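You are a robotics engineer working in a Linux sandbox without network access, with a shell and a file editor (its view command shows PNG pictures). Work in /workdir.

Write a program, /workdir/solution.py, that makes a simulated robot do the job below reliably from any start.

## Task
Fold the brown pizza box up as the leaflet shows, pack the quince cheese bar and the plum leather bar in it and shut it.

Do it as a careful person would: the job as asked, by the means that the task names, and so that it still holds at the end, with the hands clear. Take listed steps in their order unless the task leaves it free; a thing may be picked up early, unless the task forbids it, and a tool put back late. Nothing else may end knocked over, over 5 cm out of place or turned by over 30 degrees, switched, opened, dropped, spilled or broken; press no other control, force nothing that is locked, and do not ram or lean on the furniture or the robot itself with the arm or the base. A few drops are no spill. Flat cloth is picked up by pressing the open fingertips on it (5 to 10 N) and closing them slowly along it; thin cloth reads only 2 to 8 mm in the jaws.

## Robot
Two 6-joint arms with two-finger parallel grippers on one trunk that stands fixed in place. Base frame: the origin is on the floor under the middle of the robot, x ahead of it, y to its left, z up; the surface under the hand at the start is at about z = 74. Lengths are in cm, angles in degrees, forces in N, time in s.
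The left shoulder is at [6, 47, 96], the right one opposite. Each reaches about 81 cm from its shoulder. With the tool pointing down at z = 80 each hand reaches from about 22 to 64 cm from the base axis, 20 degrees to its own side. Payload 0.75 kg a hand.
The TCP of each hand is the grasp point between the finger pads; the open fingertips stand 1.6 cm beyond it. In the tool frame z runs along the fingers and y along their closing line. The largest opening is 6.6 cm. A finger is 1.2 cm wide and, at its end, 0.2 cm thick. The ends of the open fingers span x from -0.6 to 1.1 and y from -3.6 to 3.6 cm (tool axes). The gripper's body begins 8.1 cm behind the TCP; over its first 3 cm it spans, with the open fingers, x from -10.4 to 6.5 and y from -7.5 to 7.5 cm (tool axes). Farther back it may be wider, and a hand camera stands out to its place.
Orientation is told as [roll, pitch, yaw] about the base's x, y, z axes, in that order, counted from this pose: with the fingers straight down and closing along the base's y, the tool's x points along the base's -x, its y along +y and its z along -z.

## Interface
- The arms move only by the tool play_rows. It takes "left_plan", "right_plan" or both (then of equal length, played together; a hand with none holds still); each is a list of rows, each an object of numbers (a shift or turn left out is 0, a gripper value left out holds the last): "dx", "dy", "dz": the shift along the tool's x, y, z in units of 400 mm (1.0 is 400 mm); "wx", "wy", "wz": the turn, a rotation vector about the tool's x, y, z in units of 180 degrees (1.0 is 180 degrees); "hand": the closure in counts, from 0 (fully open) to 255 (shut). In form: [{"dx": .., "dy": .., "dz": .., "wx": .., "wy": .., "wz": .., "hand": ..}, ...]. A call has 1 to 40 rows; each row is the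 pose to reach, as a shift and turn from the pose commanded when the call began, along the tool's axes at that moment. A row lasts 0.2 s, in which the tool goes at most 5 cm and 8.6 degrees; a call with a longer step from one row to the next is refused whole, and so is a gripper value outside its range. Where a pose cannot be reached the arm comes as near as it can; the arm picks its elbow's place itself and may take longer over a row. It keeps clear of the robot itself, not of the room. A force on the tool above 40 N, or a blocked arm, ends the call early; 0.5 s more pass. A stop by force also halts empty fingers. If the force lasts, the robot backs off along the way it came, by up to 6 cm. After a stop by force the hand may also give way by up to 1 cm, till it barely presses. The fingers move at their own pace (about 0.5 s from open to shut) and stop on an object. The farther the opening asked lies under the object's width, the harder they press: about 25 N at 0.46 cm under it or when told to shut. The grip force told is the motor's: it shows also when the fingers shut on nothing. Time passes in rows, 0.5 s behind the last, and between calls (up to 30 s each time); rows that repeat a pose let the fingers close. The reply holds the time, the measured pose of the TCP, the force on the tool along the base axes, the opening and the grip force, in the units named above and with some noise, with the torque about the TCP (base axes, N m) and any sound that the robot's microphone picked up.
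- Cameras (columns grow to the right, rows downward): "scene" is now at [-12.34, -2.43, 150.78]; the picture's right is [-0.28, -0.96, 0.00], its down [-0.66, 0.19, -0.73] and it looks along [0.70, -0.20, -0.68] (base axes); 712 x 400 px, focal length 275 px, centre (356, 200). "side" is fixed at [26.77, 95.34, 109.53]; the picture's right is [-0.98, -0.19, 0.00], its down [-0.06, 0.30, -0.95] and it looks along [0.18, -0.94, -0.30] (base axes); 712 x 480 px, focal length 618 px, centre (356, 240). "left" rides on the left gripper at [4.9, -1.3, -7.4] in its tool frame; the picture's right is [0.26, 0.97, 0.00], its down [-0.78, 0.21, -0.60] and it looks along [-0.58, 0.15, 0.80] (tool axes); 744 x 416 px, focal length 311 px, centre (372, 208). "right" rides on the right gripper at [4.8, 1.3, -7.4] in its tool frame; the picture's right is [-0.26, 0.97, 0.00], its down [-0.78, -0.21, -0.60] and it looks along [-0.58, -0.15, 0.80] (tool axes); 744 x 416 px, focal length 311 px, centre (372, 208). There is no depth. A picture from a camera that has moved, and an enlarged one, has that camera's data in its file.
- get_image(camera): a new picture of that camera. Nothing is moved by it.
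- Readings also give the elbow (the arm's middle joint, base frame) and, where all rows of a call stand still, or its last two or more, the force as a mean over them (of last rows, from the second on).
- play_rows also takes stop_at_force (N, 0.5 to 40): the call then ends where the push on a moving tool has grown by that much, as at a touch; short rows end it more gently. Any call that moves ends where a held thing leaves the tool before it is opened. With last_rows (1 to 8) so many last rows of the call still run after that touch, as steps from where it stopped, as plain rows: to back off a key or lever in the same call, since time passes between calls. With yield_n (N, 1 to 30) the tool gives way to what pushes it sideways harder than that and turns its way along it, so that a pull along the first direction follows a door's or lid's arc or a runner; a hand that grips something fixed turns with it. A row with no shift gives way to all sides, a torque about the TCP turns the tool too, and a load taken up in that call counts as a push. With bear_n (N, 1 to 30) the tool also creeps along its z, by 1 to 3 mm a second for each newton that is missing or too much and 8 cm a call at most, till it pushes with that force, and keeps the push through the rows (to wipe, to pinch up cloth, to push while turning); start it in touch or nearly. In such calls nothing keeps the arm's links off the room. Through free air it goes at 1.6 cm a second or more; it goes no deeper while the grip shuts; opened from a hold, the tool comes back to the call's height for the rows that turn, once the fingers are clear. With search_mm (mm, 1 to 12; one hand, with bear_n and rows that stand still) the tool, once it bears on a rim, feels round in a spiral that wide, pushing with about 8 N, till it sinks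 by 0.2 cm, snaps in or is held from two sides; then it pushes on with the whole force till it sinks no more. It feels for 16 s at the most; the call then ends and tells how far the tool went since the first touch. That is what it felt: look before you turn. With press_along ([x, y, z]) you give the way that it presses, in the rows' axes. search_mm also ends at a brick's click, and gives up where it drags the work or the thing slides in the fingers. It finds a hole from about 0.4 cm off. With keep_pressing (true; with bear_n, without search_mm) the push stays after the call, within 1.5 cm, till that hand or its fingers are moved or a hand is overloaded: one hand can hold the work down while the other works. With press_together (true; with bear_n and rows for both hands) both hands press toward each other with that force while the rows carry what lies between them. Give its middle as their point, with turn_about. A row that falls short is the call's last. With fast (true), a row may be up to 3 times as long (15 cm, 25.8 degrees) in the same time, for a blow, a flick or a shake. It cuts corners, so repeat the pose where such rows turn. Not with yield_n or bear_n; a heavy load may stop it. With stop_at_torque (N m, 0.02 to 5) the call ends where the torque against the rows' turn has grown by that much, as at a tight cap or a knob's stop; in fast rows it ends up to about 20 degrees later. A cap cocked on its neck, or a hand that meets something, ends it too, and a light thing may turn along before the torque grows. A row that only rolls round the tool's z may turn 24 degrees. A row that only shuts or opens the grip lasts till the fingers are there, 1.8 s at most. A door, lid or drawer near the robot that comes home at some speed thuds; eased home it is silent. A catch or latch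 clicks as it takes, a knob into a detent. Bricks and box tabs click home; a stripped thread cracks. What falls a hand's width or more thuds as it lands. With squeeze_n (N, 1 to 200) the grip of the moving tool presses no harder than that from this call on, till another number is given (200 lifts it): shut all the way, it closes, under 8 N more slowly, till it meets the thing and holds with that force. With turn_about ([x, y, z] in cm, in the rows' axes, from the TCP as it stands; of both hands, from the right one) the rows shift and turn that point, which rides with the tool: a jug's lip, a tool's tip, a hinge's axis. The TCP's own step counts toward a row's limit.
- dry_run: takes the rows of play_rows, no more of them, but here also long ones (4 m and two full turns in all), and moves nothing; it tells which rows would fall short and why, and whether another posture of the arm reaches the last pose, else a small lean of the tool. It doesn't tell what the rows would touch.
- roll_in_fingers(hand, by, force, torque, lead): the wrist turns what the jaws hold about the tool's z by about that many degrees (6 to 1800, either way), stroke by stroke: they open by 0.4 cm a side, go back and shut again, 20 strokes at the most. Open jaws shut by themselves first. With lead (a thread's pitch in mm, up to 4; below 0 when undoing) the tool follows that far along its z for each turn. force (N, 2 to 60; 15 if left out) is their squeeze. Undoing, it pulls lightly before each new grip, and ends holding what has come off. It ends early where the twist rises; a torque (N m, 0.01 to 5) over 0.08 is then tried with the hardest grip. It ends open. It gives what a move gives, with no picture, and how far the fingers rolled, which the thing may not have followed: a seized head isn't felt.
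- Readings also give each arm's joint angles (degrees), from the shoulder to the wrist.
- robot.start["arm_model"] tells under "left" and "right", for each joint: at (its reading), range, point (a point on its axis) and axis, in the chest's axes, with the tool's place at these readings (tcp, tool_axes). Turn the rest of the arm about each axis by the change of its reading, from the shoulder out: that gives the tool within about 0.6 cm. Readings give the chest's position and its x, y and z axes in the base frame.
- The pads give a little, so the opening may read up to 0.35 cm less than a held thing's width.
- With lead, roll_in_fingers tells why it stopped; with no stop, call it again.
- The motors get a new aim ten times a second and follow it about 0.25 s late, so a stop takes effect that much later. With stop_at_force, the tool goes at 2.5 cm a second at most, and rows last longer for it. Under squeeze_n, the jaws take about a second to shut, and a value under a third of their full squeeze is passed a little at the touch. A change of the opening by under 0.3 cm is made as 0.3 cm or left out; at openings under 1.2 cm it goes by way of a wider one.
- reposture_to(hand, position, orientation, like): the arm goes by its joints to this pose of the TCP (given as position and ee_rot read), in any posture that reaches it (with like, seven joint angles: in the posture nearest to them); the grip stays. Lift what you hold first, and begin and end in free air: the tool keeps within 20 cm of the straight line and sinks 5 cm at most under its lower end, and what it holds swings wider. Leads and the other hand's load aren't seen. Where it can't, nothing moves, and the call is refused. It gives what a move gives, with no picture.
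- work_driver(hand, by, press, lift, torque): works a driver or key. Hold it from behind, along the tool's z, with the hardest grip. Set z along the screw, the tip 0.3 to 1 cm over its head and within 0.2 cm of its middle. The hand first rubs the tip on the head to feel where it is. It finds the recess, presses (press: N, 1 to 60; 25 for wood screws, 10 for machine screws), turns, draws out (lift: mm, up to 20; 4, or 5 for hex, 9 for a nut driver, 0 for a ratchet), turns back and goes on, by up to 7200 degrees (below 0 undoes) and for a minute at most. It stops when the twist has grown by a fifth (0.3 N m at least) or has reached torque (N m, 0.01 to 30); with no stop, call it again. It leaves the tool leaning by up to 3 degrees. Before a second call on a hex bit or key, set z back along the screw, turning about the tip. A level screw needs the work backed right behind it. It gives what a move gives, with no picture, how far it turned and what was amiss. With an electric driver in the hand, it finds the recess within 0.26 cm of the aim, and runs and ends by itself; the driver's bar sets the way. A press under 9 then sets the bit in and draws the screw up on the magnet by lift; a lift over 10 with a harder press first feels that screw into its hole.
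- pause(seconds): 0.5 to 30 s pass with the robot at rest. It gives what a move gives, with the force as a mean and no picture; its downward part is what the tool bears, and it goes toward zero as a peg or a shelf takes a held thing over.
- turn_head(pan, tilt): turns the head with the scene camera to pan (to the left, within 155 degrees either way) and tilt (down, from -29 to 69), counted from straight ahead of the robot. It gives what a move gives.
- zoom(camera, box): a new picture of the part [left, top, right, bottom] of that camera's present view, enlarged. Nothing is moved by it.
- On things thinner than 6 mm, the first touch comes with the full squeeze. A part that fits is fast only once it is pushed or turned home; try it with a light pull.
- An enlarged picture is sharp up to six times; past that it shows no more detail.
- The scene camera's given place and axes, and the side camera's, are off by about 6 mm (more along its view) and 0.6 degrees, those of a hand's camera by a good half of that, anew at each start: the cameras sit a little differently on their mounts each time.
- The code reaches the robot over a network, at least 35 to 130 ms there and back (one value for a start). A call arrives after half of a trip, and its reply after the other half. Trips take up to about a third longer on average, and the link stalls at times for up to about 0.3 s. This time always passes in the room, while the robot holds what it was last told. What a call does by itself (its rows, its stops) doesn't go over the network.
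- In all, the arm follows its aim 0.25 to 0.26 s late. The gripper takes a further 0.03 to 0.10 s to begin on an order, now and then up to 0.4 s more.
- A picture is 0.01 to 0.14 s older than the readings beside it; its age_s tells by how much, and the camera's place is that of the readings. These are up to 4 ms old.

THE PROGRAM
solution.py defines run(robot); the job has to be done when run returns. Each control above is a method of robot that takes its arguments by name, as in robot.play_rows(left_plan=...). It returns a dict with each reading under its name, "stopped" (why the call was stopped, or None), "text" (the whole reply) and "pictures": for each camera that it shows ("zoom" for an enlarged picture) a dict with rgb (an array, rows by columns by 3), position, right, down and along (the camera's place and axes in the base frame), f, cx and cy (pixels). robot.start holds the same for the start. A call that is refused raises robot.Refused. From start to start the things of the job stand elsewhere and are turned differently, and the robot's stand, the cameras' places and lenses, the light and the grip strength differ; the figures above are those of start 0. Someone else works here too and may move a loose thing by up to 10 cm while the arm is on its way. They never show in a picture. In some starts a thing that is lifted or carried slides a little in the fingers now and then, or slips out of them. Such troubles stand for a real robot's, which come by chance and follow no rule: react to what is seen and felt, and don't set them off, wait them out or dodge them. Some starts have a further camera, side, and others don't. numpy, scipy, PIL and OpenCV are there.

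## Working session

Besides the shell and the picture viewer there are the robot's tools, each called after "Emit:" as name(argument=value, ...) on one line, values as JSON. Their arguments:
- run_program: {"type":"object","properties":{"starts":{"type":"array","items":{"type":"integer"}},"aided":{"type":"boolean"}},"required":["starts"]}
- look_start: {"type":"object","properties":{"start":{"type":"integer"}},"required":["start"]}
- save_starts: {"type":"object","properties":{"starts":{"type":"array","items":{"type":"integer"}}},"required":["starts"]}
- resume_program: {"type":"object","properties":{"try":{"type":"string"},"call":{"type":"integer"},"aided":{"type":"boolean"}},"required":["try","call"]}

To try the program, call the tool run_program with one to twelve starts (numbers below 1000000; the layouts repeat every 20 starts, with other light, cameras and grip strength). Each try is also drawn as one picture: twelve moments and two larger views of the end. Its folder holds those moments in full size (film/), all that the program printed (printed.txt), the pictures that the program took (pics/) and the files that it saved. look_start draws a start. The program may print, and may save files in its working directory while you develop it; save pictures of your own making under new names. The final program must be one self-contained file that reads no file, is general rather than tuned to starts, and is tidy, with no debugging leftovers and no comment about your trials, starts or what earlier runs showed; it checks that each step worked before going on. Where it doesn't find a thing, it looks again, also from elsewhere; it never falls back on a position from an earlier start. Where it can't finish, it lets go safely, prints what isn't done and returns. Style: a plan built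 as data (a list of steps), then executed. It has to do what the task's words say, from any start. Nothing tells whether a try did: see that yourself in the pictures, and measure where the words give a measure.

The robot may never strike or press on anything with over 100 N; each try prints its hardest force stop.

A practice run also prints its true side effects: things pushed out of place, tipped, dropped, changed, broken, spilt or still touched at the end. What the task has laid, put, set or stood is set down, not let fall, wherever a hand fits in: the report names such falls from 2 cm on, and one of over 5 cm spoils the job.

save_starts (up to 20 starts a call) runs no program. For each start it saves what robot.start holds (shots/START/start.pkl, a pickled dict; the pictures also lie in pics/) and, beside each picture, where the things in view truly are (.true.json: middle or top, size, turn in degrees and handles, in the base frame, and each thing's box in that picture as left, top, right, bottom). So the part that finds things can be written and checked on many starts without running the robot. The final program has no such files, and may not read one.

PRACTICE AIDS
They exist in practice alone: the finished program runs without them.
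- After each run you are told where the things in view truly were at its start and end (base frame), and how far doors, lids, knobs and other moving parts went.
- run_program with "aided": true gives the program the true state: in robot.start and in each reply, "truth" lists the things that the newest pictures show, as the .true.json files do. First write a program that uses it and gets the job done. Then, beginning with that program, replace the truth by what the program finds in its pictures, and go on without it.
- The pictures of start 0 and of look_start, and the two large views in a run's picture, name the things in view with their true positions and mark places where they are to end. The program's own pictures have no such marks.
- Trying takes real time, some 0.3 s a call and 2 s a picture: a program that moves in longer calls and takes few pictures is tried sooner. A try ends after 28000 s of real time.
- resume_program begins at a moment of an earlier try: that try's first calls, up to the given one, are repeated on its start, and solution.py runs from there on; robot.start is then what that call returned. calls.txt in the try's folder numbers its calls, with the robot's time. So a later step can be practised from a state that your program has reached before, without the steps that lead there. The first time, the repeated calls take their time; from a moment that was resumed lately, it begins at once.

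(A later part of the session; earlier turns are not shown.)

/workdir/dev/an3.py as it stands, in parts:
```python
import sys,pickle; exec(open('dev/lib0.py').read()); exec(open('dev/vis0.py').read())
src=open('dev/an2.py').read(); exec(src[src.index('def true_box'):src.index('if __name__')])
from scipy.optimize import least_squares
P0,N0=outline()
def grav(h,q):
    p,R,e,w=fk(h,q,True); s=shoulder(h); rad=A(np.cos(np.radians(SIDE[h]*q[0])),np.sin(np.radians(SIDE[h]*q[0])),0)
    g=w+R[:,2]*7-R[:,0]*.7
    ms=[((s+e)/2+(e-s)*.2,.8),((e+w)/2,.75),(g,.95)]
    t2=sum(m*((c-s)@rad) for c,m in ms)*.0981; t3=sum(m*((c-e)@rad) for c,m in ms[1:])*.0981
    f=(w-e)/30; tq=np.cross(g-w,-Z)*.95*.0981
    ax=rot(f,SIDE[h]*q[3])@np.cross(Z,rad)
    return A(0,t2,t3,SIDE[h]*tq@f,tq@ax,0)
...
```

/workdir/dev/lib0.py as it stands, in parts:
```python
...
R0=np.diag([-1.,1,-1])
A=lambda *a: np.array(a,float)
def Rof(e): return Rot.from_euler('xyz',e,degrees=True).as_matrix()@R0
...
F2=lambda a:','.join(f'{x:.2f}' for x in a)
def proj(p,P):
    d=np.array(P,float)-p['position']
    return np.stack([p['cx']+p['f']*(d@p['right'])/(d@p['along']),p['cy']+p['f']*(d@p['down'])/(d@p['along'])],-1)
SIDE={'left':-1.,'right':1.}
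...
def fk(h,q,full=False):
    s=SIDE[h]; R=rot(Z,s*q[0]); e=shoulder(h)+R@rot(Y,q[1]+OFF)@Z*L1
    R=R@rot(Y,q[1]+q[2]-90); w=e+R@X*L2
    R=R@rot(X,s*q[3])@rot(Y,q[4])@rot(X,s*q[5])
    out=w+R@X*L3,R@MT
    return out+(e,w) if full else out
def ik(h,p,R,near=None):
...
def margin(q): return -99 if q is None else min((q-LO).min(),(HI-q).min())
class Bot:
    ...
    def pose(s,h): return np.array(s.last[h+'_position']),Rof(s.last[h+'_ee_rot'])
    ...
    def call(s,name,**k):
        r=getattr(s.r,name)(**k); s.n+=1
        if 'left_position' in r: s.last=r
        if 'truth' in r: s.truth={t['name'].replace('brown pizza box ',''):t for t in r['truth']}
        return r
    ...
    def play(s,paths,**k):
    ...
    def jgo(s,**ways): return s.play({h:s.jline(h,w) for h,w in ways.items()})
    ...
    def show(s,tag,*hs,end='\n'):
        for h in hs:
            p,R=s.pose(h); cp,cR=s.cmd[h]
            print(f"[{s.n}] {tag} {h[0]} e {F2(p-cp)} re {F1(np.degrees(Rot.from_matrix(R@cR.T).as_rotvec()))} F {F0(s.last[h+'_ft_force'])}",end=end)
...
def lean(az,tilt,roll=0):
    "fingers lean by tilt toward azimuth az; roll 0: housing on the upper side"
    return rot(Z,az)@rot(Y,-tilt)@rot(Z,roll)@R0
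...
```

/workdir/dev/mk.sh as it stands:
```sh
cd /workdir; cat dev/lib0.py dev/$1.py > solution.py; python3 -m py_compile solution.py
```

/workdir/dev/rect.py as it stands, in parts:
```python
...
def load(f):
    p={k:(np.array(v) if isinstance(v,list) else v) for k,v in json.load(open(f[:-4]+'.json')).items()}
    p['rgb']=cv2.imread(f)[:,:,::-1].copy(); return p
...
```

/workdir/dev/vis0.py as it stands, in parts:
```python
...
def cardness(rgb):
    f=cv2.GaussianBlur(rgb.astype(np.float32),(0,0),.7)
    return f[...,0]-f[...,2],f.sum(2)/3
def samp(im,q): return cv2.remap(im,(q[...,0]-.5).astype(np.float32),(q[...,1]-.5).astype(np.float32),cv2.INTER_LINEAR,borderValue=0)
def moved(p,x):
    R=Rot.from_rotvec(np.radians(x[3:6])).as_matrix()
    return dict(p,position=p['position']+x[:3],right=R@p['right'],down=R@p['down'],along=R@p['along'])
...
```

```bash
cd /workdir
cat > dev/an4.py <<'E'
import sys,pickle; exec(open('dev/lib0.py').read()); exec(open('dev/vis0.py').read())
ims=[]
for i in (0,4,5,9):
    d=pickle.load(open(f'shots/{i}/start.pkl','rb'))
    for h in SIDE:
        pic=d['pictures'][h]; p=A(*d[h+'_position']); R=Rof(d[h+'_ee_rot'])
        print(i,h,F2(R.T@(pic['position']-p)),F2(R.T@pic['along']),F2(R.T@pic['right']),pic['f'],pic['rgb'].shape)
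        im=np.clip(pic['rgb'][:,:,::-1]*1.6,0,255).astype(np.uint8).copy()
        for s in (1,-1):
            w=3.35
            pts=[(1.1,s*(w+.2+.36*4),-2.4),(1.1,s*(w+.2),1.6),(1.1,s*w,1.6),(-.1,s*w,1.6),(-.1-.53*4,s*w,-2.4)]
            q=proj(pic,p+np.array(pts)@R.T)
            cv2.polylines(im,[q.astype(np.int32)],False,(0,0,255),1)
        ims.append(im[:330,:744])
cv2.imwrite('tmp/a.png',np.vstack([np.hstack(ims[k:k+2]) for k in range(0,8,2)]))
E
python3 dev/an4.py
```

```text
0 left 4.94,-1.33,-7.43 -0.58,0.15,0.80 0.26,0.97,0.00 310.6 (416, 744, 3)
0 right 4.75,1.33,-7.50 -0.58,-0.15,0.80 -0.26,0.97,-0.00 310.6 (416, 744, 3)
4 left 4.88,-1.25,-7.42 -0.58,0.15,0.80 0.26,0.97,-0.00 310.6 (416, 744, 3)
4 right 4.86,1.22,-7.48 -0.58,-0.15,0.80 -0.26,0.97,0.00 310.6 (416, 744, 3)
5 left 4.93,-1.30,-7.44 -0.58,0.15,0.80 0.25,0.97,0.00 310.6 (416, 744, 3)
5 right 4.76,1.23,-7.48 -0.58,-0.15,0.80 -0.26,0.97,0.00 310.6 (416, 744, 3)
9 left 4.86,-1.34,-7.43 -0.58,0.15,0.80 0.25,0.97,0.00 310.6 (416, 744, 3)
9 right 4.76,1.32,-7.49 -0.58,-0.15,0.80 -0.26,0.97,-0.00 310.6 (416, 744, 3)
```

View /workdir/tmp/a.png

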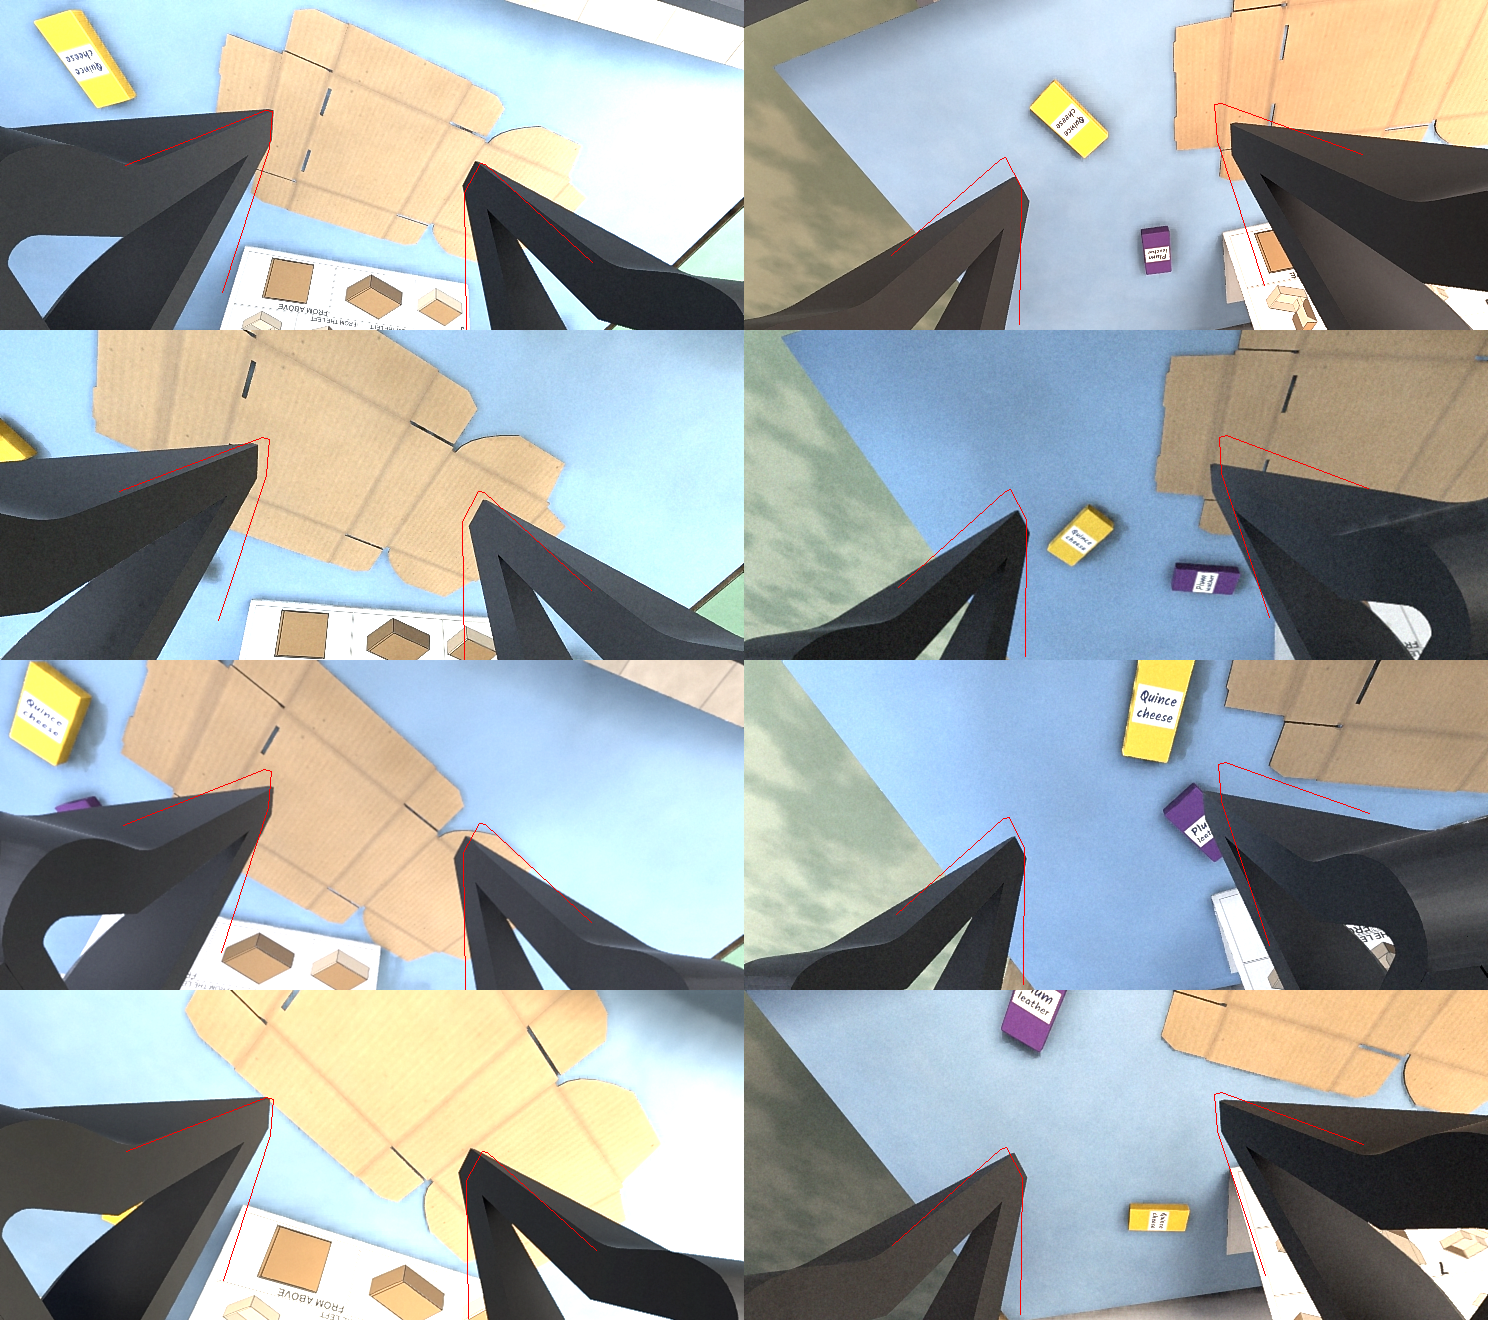

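```bash
cd /workdir; cat > dev/an4.py <<'E'
import sys,pickle; exec(open('dev/lib0.py').read()); exec(open('dev/vis0.py').read())
from scipy.optimize import least_squares
def nominal(h):
    s=SIDE[h]; al=A(-.58,-.155*s,.8); al/=np.linalg.norm(al); r=np.cross(al,Z)*-1; r/=np.linalg.norm(r); r*=np.sign(r[1])
    return dict(position=A(4.85,1.3*s,-7.45),right=r,down=np.cross(al,r),along=al,f=310.6,cx=372,cy=208)
for run in ('runs/009_start4',):
  for H in SIDE:
    D=[]
    for h,pic,r in pickle.load(open(run+'/recs.pkl','rb')):
        if h==H:
            R=Rof(r[h+'_ee_rot']); D.append(np.r_[R.T@(pic['position']-r[h+'_position']),R.T@pic['along'],R.T@pic['right']])
    print(H,np.mean(D,0).round(4).tolist(),np.std(D,0).round(3).tolist())
G0=A(1.1,3.35,.2,.36,0,-.1,.53,1.6)
def fingers(g):
    xt,w,t,sy,sx,xb,sb,z=g; P=[];T=[];O=[]
    for s in (1,-1):
        for d in np.linspace(.3,2.7,12): P.append((xt+sx*d,s*(w+t+sy*d),z-d)); T.append((sx,s*sy,-1)); O.append((1,0,0))
        for x in np.linspace(.2,.8,8): P.append((xt+(xb-xt)*x,s*w,z)); T.append((1,0,0)); O.append((0,-s,0))
        for d in np.linspace(.3,2.7,12): P.append((xb-sb*d,s*w,z-d)); T.append((-sb,0,-1)); O.append((0,-s,0))
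    return np.array(P),np.array(T),np.array(O,float)
def norm2(p,P,T,O):
    q=proj(p,P); t=proj(p,P+T*.05)-q; n=np.stack([t[:,1],-t[:,0]],1); n/=np.linalg.norm(n,axis=1)[:,None]
    return q,n*np.sign(((proj(p,P+O*.05)-q)*n).sum(1))[:,None]
data=[]
for i in range(20):
    d=pickle.load(open(f'shots/{i}/start.pkl','rb'))
    for h in SIDE:
        cam=nominal(h); cam['f']=d['pictures'][h]['f']; l=np.log(cardness(d['pictures'][h]['rgb'])[1]+15)
        data.append([i,h,cam,l,np.zeros(6)])
g=G0.copy(); g[3]=.42; g[6]=.47
for rnd in range(4):
    P,T,O=fingers(g); obs=[]
    for e in data:
        i,h,cam,l,x=e
        if rnd==0:
            best=[]
            for dx in np.arange(-1.2,1.3,.1):
                for dy in np.arange(-1.2,1.3,.1):
                    for dz in np.arange(-1.2,1.3,.3):
                        x=np.r_[cam['right']*dx+cam['down']*dy+cam['along']*dz,0,0,0]
                        q,n=norm2(dict(cam,position=cam['position']+x[:3]),P[::2],T[::2],O[::2]); v=samp(l,np.stack([q+n*3,q-n*3]))
                        best.append((np.clip(v[0]-v[1],-.5,.5).mean(),*x))
            e[4]=x=np.array(max(best)[1:])
        q,n=norm2(moved(cam,x),P,T,O); rad=(7,5,3,3)[rnd]; s=np.arange(-rad,rad+.1,.25)
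        pr=np.exp(samp(l,q[:,None]+n[:,None]*(s[None,:,None]+.75)))-np.exp(samp(l,q[:,None]+n[:,None]*(s[None,:,None]-.75)))
        obs.append((q+n*s[pr.argmax(1)][:,None],n,pr.max(1)>8))
    def res(y):
        g=np.r_[y[:7],1.6]; P=fingers(g)[0]; out=[]
        for k,(e,(tg,n,ok)) in enumerate(zip(data,obs)):
            x=y[7+6*k:13+6*k]; out+= [((proj(moved(e[2],x),P)-tg)*n).sum(1)*ok/.5,x/[.4,.4,.4,.35,.35,.35]]
        return np.concatenate(out)
    s=least_squares(res,np.r_[g[:7],np.ravel([e[4] for e in data])],loss='soft_l1',max_nfev=8); g=np.r_[s.x[:7],1.6]
    for k,e in enumerate(data): e[4]=s.x[7+6*k:13+6*k]
    print(g.round(3).tolist(),s.cost,np.median(abs(s.fun)))
Xs=np.array([e[4] for e in data]); print(Xs.mean(0),Xs.std(0))
for e in data[8:12]: print(e[0],e[1],F2(e[4]))
E
python3 dev/an4.py
```

```text
left [4.876, -1.2731, -7.4152, -0.5772, 0.1522, 0.8023, 0.2552, 0.9669, 0.0002] [0.034, 0.045, 0.016, 0.001, 0.001, 0.001, 0.001, 0.0, 0.001]
right [4.9027, 1.2485, -7.4625, -0.5771, -0.1533, 0.8021, -0.2564, 0.9666, 0.0003] [0.046, 0.05, 0.017, 0.001, 0.001, 0.001, 0.001, 0.0, 0.001]
[0.94, 3.303, 0.088, 0.496, 0.159, -0.027, 0.149, 1.6] 5024.21399749197 0.9322422760466131
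[0.9, 3.305, 0.084, 0.427, 0.209, -0.115, 0.184, 1.6] 1604.751621123712 0.5978129194334227
[1.052, 3.289, -0.414, 0.331, 0.236, -0.098, 0.17, 1.6] 759.1763353160243 0.4021481983202442
[1.032, 3.287, -0.391, 0.319, 0.245, -0.107, 0.167, 1.6] 669.9644615645354 0.3795818590407316
[ 0.08  0.06  0.01 -0.03 -0.    0.04] [0.28 0.2  0.42 0.79 0.17 0.4 ]
4 left -0.30,0.27,0.90,0.61,-0.08,-0.00
4 right 0.56,0.07,-0.24,-0.75,0.35,0.33
5 left 0.49,0.11,-0.33,0.98,0.12,-0.82
5 right 0.61,0.25,-0.47,-0.69,-0.09,0.26
```

```bash
cd /workdir; python3 - <<'E'
s=open('dev/an4.py').read()
s=s.replace("xt,w,t,sy,sx,xb,sb,z=g;","xt,w,ki,sy,sx,xb,sb,z=g; t=.17;")
s=s.replace("P.append((xb-sb*d,s*w,z-d)); T.append((-sb,0,-1))","P.append((xb-sb*d,s*(w+ki*d),z-d)); T.append((-sb,s*ki,-1))")
s=s.replace("g=G0.copy(); g[3]=.42; g[6]=.47","g=A(1.05,3.3,.08,.42,.17,-.1,.45,1.6)")
s=s.replace("al=A(-.58,-.155*s,.8)","al=A(-.5772,-.1528*s,.8022)").replace("A(4.85,1.3*s,-7.45)","A(4.89,1.26*s,-7.44)")
s=s.replace("for run in ('runs/009_start4',):","for run in ():")
open('dev/an4.py','w').write(s)
E
python3 dev/an4.py
```

```text
[0.996, 3.235, 0.104, 0.496, 0.181, 0.017, 0.368, 1.6] 2035.6687707915444 0.7379420913915087
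[0.997, 3.231, 0.099, 0.507, 0.179, 0.017, 0.36, 1.6] 452.6352790774763 0.3216170421956056
[0.898, 3.261, 0.089, 0.411, 0.209, -0.087, 0.34, 1.6] 203.880837956577 0.21790417979701715
[0.892, 3.266, 0.088, 0.418, 0.207, -0.095, 0.338, 1.6] 201.8992650560116 0.14599143074859894
[ 0.    0.05  0.09 -0.01 -0.01  0.01] [0.3  0.18 0.4  0.19 0.16 0.27]
4 left -0.37,0.14,0.95,-0.10,-0.13,0.09
4 right 0.55,0.18,-0.15,0.03,0.24,-0.03
5 left 0.44,-0.02,-0.26,0.22,0.08,-0.62
5 right 0.62,0.34,-0.36,0.04,-0.33,-0.28
```

```bash
cd /workdir
cat > dev/e5.py <<'E'
def run(robot):
    b=Bot(robot); rng=np.random.default_rng(2); out=[]
    for h in SIDE:
        p=A(32,-35*SIDE[h],100); r=b.call('reposture_to',hand=h,position=list(p),orientation=[0,0,0],like=list(np.insert(ik(h,p,R0),2,0))); b.cmd[h]=(p,R0); b.show('rep',h); print(r['time_s'])
    for k in range(8):
        Q={}
        for h in SIDE:
            while True:
                P=A(rng.uniform(32,46),-SIDE[h]*rng.uniform(14,25),rng.uniform(84,92)); R=lean(SIDE[h]*rng.uniform(0,70),rng.uniform(0,45),rng.uniform(-60,60))
                q=ik(h,P,R)
                if margin(q)>15 and (P+R@A(-10.4,0,-10))[0]<54 and abs((P+R@A(-10.4,0,-10))[1])>8: break
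            Q[h]=q
        b.jgo(**{h:[fk(h,Q[h])+(255,)] for h in SIDE})
        for m in range(4):
            sg=rng.choice([-1,1],6) if m%2==0 else -sg
            n=(8,8,3,3)[m]
            r=b.play({h:[fk(h,Q[h]+sg*3.5*(i+1)/n)+(None,) for i in range(n)] for h in SIDE})
            for h in SIDE:
                Q[h]=Q[h]+sg*3.5; out.append((h,Q[h],sg,n,ik(h,*b.pose(h),b.q(h)),b.q(h),r[h+'_ft_force']))
    pickle.dump(out,open('id.pkl','wb'))
E
sh dev/mk.sh e5
```

```text
(no output)
```

Emit:
run_program(starts=[10,16])

```text
start 10: the program ran to its end; ended at 77 s after 42 calls; force stops 0; side effects: none; picture: runs/010_start10/film.png
truly, at the start (base frame, cm): brown pizza box middle [31.9, 11.3, 74.1], turned -7.0 degrees; quince cheese bar middle [26.0, -18.7, 74.8], turned 66.0 degrees; brown pizza box inside top [31.9, 11.5, 74.3], turned -7.0 degrees; plum leather bar middle [56.8, -10.6, 74.8], turned 22.0 degrees; brown pizza box back wall middle [33.4, 22.8, 74.1], turned to -0.0 degrees (shut 90.0, open 0.0); brown pizza box right back ear middle [44.3, 21.1, 74.1], turned to 0.0 degrees (shut 90.0, open 0.0); brown pizza box lid middle [34.8, 33.8, 74.1], turned to 0.0 degrees (shut 90.0, open 0.0); brown pizza box right side middle [42.8, 9.9, 74.1], turned to -0.0 degrees (shut 90.0, open 0.0); brown pizza box left back ear middle [22.4, 23.9, 74.1], turned to 0.0 degrees (shut 90.0, open 0.0); brown pizza box right lid wing middle [44.7, 32.8, 74.1], turned to 0.0 degrees (shut 90.0, open 0.0); brown pizza box left side middle [20.9, 12.7, 74.1], turned to -0.0 degrees (shut 90.0, open 0.0); brown pizza box left lid wing middle [24.9, 35.4, 74.1], turned to 0.0 degrees (shut 90.0, open 0.0); brown pizza box front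 wall middle [30.4, -0.2, 74.1], turned to -0.0 degrees (shut 90.0, open 0.0); brown pizza box right front ear middle [41.4, -1.3, 74.1], turned to -0.0 degrees (shut 90.0, open 0.0); brown pizza box lid flap middle [36.1, 44.2, 74.1], turned to 0.0 degrees (shut 90.0, open 0.0); brown pizza box wall top middle [30.0, -3.4, 74.1], turned to -0.0 degrees (shut 90.0, open 0.0)
truly, at the end (base frame, cm): brown pizza box middle [31.9, 11.3, 74.1], turned -7.0 degrees; quince cheese bar middle [26.0, -18.7, 74.8], turned 66.0 degrees; brown pizza box inside top [31.9, 11.5, 74.3], turned -7.0 degrees; plum leather bar middle [56.8, -10.6, 74.8], turned 22.0 degrees; brown pizza box right back ear middle [44.3, 21.1, 74.1], turned to 0.0 degrees (shut 90.0, open 0.0); brown pizza box back wall middle [33.4, 22.8, 74.1], turned to -0.0 degrees (shut 90.0, open 0.0); brown pizza box right side middle [42.8, 9.9, 74.1], turned to -0.0 degrees (shut 90.0, open 0.0); brown pizza box right lid wing middle [44.7, 32.8, 74.1], turned to 0.0 degrees (shut 90.0, open 0.0); brown pizza box right front ear middle [41.4, -1.3, 74.1], turned to -0.0 degrees (shut 90.0, open 0.0); brown pizza box lid middle [34.8, 33.8, 74.1], turned to 0.0 degrees (shut 90.0, open 0.0); brown pizza box inner wall middle [29.6, -6.5, 74.1], turned to -0.0 degrees (shut 90.0, open 0.0); brown pizza box wall top middle [30.0, -3.4, 74.1], turned to -0.0 degrees (shut 90.0, open 0.0); brown pizza box front wall middle [30.4, -0.2, 74.1], turned to -0.0 degrees (shut 90.0, open 0.0); brown pizza box left back ear middle [22.4, 23.9, 74.1], turned to 0.0 degrees (shut 90.0, open 0.0); brown pizza box left lid wing middle [24.9, 35.4, 74.1], turned to 0.0 degrees (shut 90.0, open 0.0); brown pizza box left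 side middle [20.9, 12.7, 74.1], turned to -0.0 degrees (shut 90.0, open 0.0)
truly, parts that move: brown pizza box back wall turns from 90 (shut) to 0 (open) degrees: -0 at the start, -0 to -0 on the way, -0 at the end; brown pizza box right back ear turns from 90 (shut) to 0 (open) degrees: 0 at the start, 0 to 0 on the way, 0 at the end; brown pizza box lid turns from 90 (shut) to 0 (open) degrees: 0 at the start, 0 to 0 on the way, 0 at the end; brown pizza box right side turns from 90 (shut) to 0 (open) degrees: -0 at the start, -0 to -0 on the way, -0 at the end; brown pizza box left back ear turns from 90 (shut) to 0 (open) degrees: 0 at the start, 0 to 0 on the way, 0 at the end; brown pizza box right lid wing turns from 90 (shut) to 0 (open) degrees: 0 at the start, 0 to 0 on the way, 0 at the end; brown pizza box left side turns from 90 (shut) to 0 (open) degrees: -0 at the start, -0 to -0 on the way, -0 at the end; brown pizza box left lid wing turns from 90 (shut) to 0 (open) degrees: 0 at the start, 0 to 0 on the way, 0 at the end
[1] rep l e 0.06,-0.06,-0.53 re 0.5,1.1,-0.1 F 10,-5,4
1.4
[2] rep r e 0.01,-0.07,-0.56 re -0.3,1.2,-0.1 F 10,4,3
3.4

start 16: the program ran to its end; ended at 78 s after 42 calls; force stops 0; side effects: none; picture: runs/010_start16/film.png
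truly, at the start (base frame, cm): brown pizza box middle [32.2, 7.8, 74.1], turned 18.0 degrees; quince cheese bar middle [57.9, -11.2, 74.8], turned -58.0 degrees; brown pizza box inside top [32.1, 8.0, 74.3], turned 18.0 degrees; plum leather bar middle [41.0, -17.9, 74.8], turned -20.0 degrees; brown pizza box inner wall middle [37.7, -9.4, 74.1], turned to -0.0 degrees (shut 90.0, open 0.0); brown pizza box wall top middle [36.7, -6.3, 74.1], turned to -0.0 degrees (shut 90.0, open 0.0); brown pizza box left front ear middle [25.1, -6.3, 74.1], turned to -0.0 degrees (shut 90.0, open 0.0); brown pizza box front wall middle [35.7, -3.2, 74.1], turned to -0.0 degrees (shut 90.0, open 0.0); brown pizza box back wall middle [28.6, 18.8, 74.1], turned to -0.0 degrees (shut 90.0, open 0.0); brown pizza box right back ear middle [39.2, 21.9, 74.1], turned to 0.0 degrees (shut 90.0, open 0.0); brown pizza box right side middle [42.7, 11.2, 74.1], turned to -0.0 degrees (shut 90.0, open 0.0); brown pizza box right front ear middle [46.2, 0.5, 74.1], turned to -0.0 degrees (shut 90.0, open 0.0); brown pizza box left back ear middle [18.2, 15.1, 74.1], turned to 0.0 degrees (shut 90.0, open 0.0); brown pizza box left side middle [21.6, 4.4, 74.1], turned to -0.0 degrees (shut 90.0, open 0.0); brown pizza box lid middle [25.2, 29.3, 74.1], turned to 0.0 degrees (shut 90.0, open 0.0); brown pizza box right lid wing middle [34.6, 32.7, 74.1], turned to 0.0 degrees (shut 90.0, open 0.0)
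truly, at the end (base frame, cm): brown pizza box middle [32.2, 7.8, 74.1], turned 18.0 degrees; quince cheese bar middle [57.9, -11.2, 74.8], turned -58.0 degrees; brown pizza box inside top [32.1, 8.0, 74.3], turned 18.0 degrees; plum leather bar middle [41.0, -17.9, 74.8], turned -20.0 degrees; brown pizza box right back ear middle [39.2, 21.9, 74.1], turned to 0.0 degrees (shut 90.0, open 0.0); brown pizza box inner wall middle [37.7, -9.4, 74.1], turned to -0.0 degrees (shut 90.0, open 0.0); brown pizza box right side middle [42.7, 11.2, 74.1], turned to -0.0 degrees (shut 90.0, open 0.0); brown pizza box wall top middle [36.7, -6.3, 74.1], turned to -0.0 degrees (shut 90.0, open 0.0); brown pizza box right lid wing middle [34.6, 32.7, 74.1], turned to 0.0 degrees (shut 90.0, open 0.0); brown pizza box front wall middle [35.7, -3.2, 74.1], turned to -0.0 degrees (shut 90.0, open 0.0); brown pizza box right front ear middle [46.2, 0.5, 74.1], turned to -0.0 degrees (shut 90.0, open 0.0); brown pizza box back wall middle [28.6, 18.8, 74.1], turned to -0.0 degrees (shut 90.0, open 0.0); brown pizza box lid middle [25.2, 29.3, 74.1], turned to 0.0 degrees (shut 90.0, open 0.0); brown pizza box left front ear middle [25.1, -6.3, 74.1], turned to -0.0 degrees (shut 90.0, open 0.0); pizza box leaflet middle [71.8, 19.9, 87.3], turned -86.0 degrees; brown pizza box left back ear middle [18.2, 15.1, 74.1], turned to 0.0 degrees (shut 90.0, open 0.0)
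truly, parts that move: brown pizza box inner wall turns from 90 (shut) to 0 (open) degrees: -0 at the start, -0 to -0 on the way, -0 at the end; brown pizza box wall top turns from 90 (shut) to 0 (open) degrees: -0 at the start, -0 to -0 on the way, -0 at the end; brown pizza box left front ear turns from 90 (shut) to 0 (open) degrees: -0 at the start, -0 to -0 on the way, -0 at the end; brown pizza box front wall turns from 90 (shut) to 0 (open) degrees: -0 at the start, -0 to -0 on the way, -0 at the end; brown pizza box back wall turns from 90 (shut) to 0 (open) degrees: -0 at the start, -0 to -0 on the way, -0 at the end; brown pizza box right back ear turns from 90 (shut) to 0 (open) degrees: 0 at the start, 0 to 0 on the way, 0 at the end; brown pizza box right side turns from 90 (shut) to 0 (open) degrees: -0 at the start, -0 to -0 on the way, -0 at the end; brown pizza box right front ear turns from 90 (shut) to 0 (open) degrees: -0 at the start, -0 to -0 on the way, -0 at the end
[1] rep l e -0.04,-0.06,-0.51 re 0.4,1.0,-0.2 F 9,-5,4
1.6
[2] rep r e -0.02,0.10,-0.43 re -0.4,1.0,0.2 F 9,4,3
3.2
```

```bash
cd /workdir; cat > dev/an5.py <<'E'
import sys,pickle; exec(open('dev/lib0.py').read())
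src=open('dev/an3.py').read(); exec(src[src.index('def grav'):src.index('if __name__')])
for run in sys.argv[1:]:
    D=pickle.load(open(run+'/id.pkl','rb'))
    for H in SIDE:
      for N in (8,3):
        d=[x for x in D if x[0]==H and x[3]==N]; e=np.array([(x[4]+x[5])/2-x[1] for x in d]); sg=np.array([x[2] for x in d]); g=np.array([grav(H,x[1]) for x in d])
        print(run[-2:],H[0],N,end=' ')
        for j in range(6):
            if j in (1,2):
                M=np.stack([g[:,j],-sg[:,j]*abs(g[:,j])],1)
            else: M=np.stack([g[:,j] if j in (3,4) else sg[:,j]*0+1,-sg[:,j]],1)
            c=np.linalg.lstsq(M,e[:,j],rcond=None)[0]; print(f'| {c[0]:.3f} {c[1]:.3f} ({np.std(e[:,j]-M@c):.2f})',end=' ')
        print()
print(g.round(1)[::2].T); print(e.round(2).T); print(sg.T)
E
python3 dev/an5.py runs/010*
```

```text
Traceback (most recent call last):
  File "/workdir/dev/an5.py", line 7, in <module>
    d=[x for x in D if x[0]==H and x[3]==N]; e=np.array([(x[4]+x[5])/2-x[1] for x in d]); sg=np.array([x[2] for x in d]); g=np.array([grav(H,x[1]) for x in d])
                                                                                                                                      ^^^^
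NameError: name 'grav' is not defined
```

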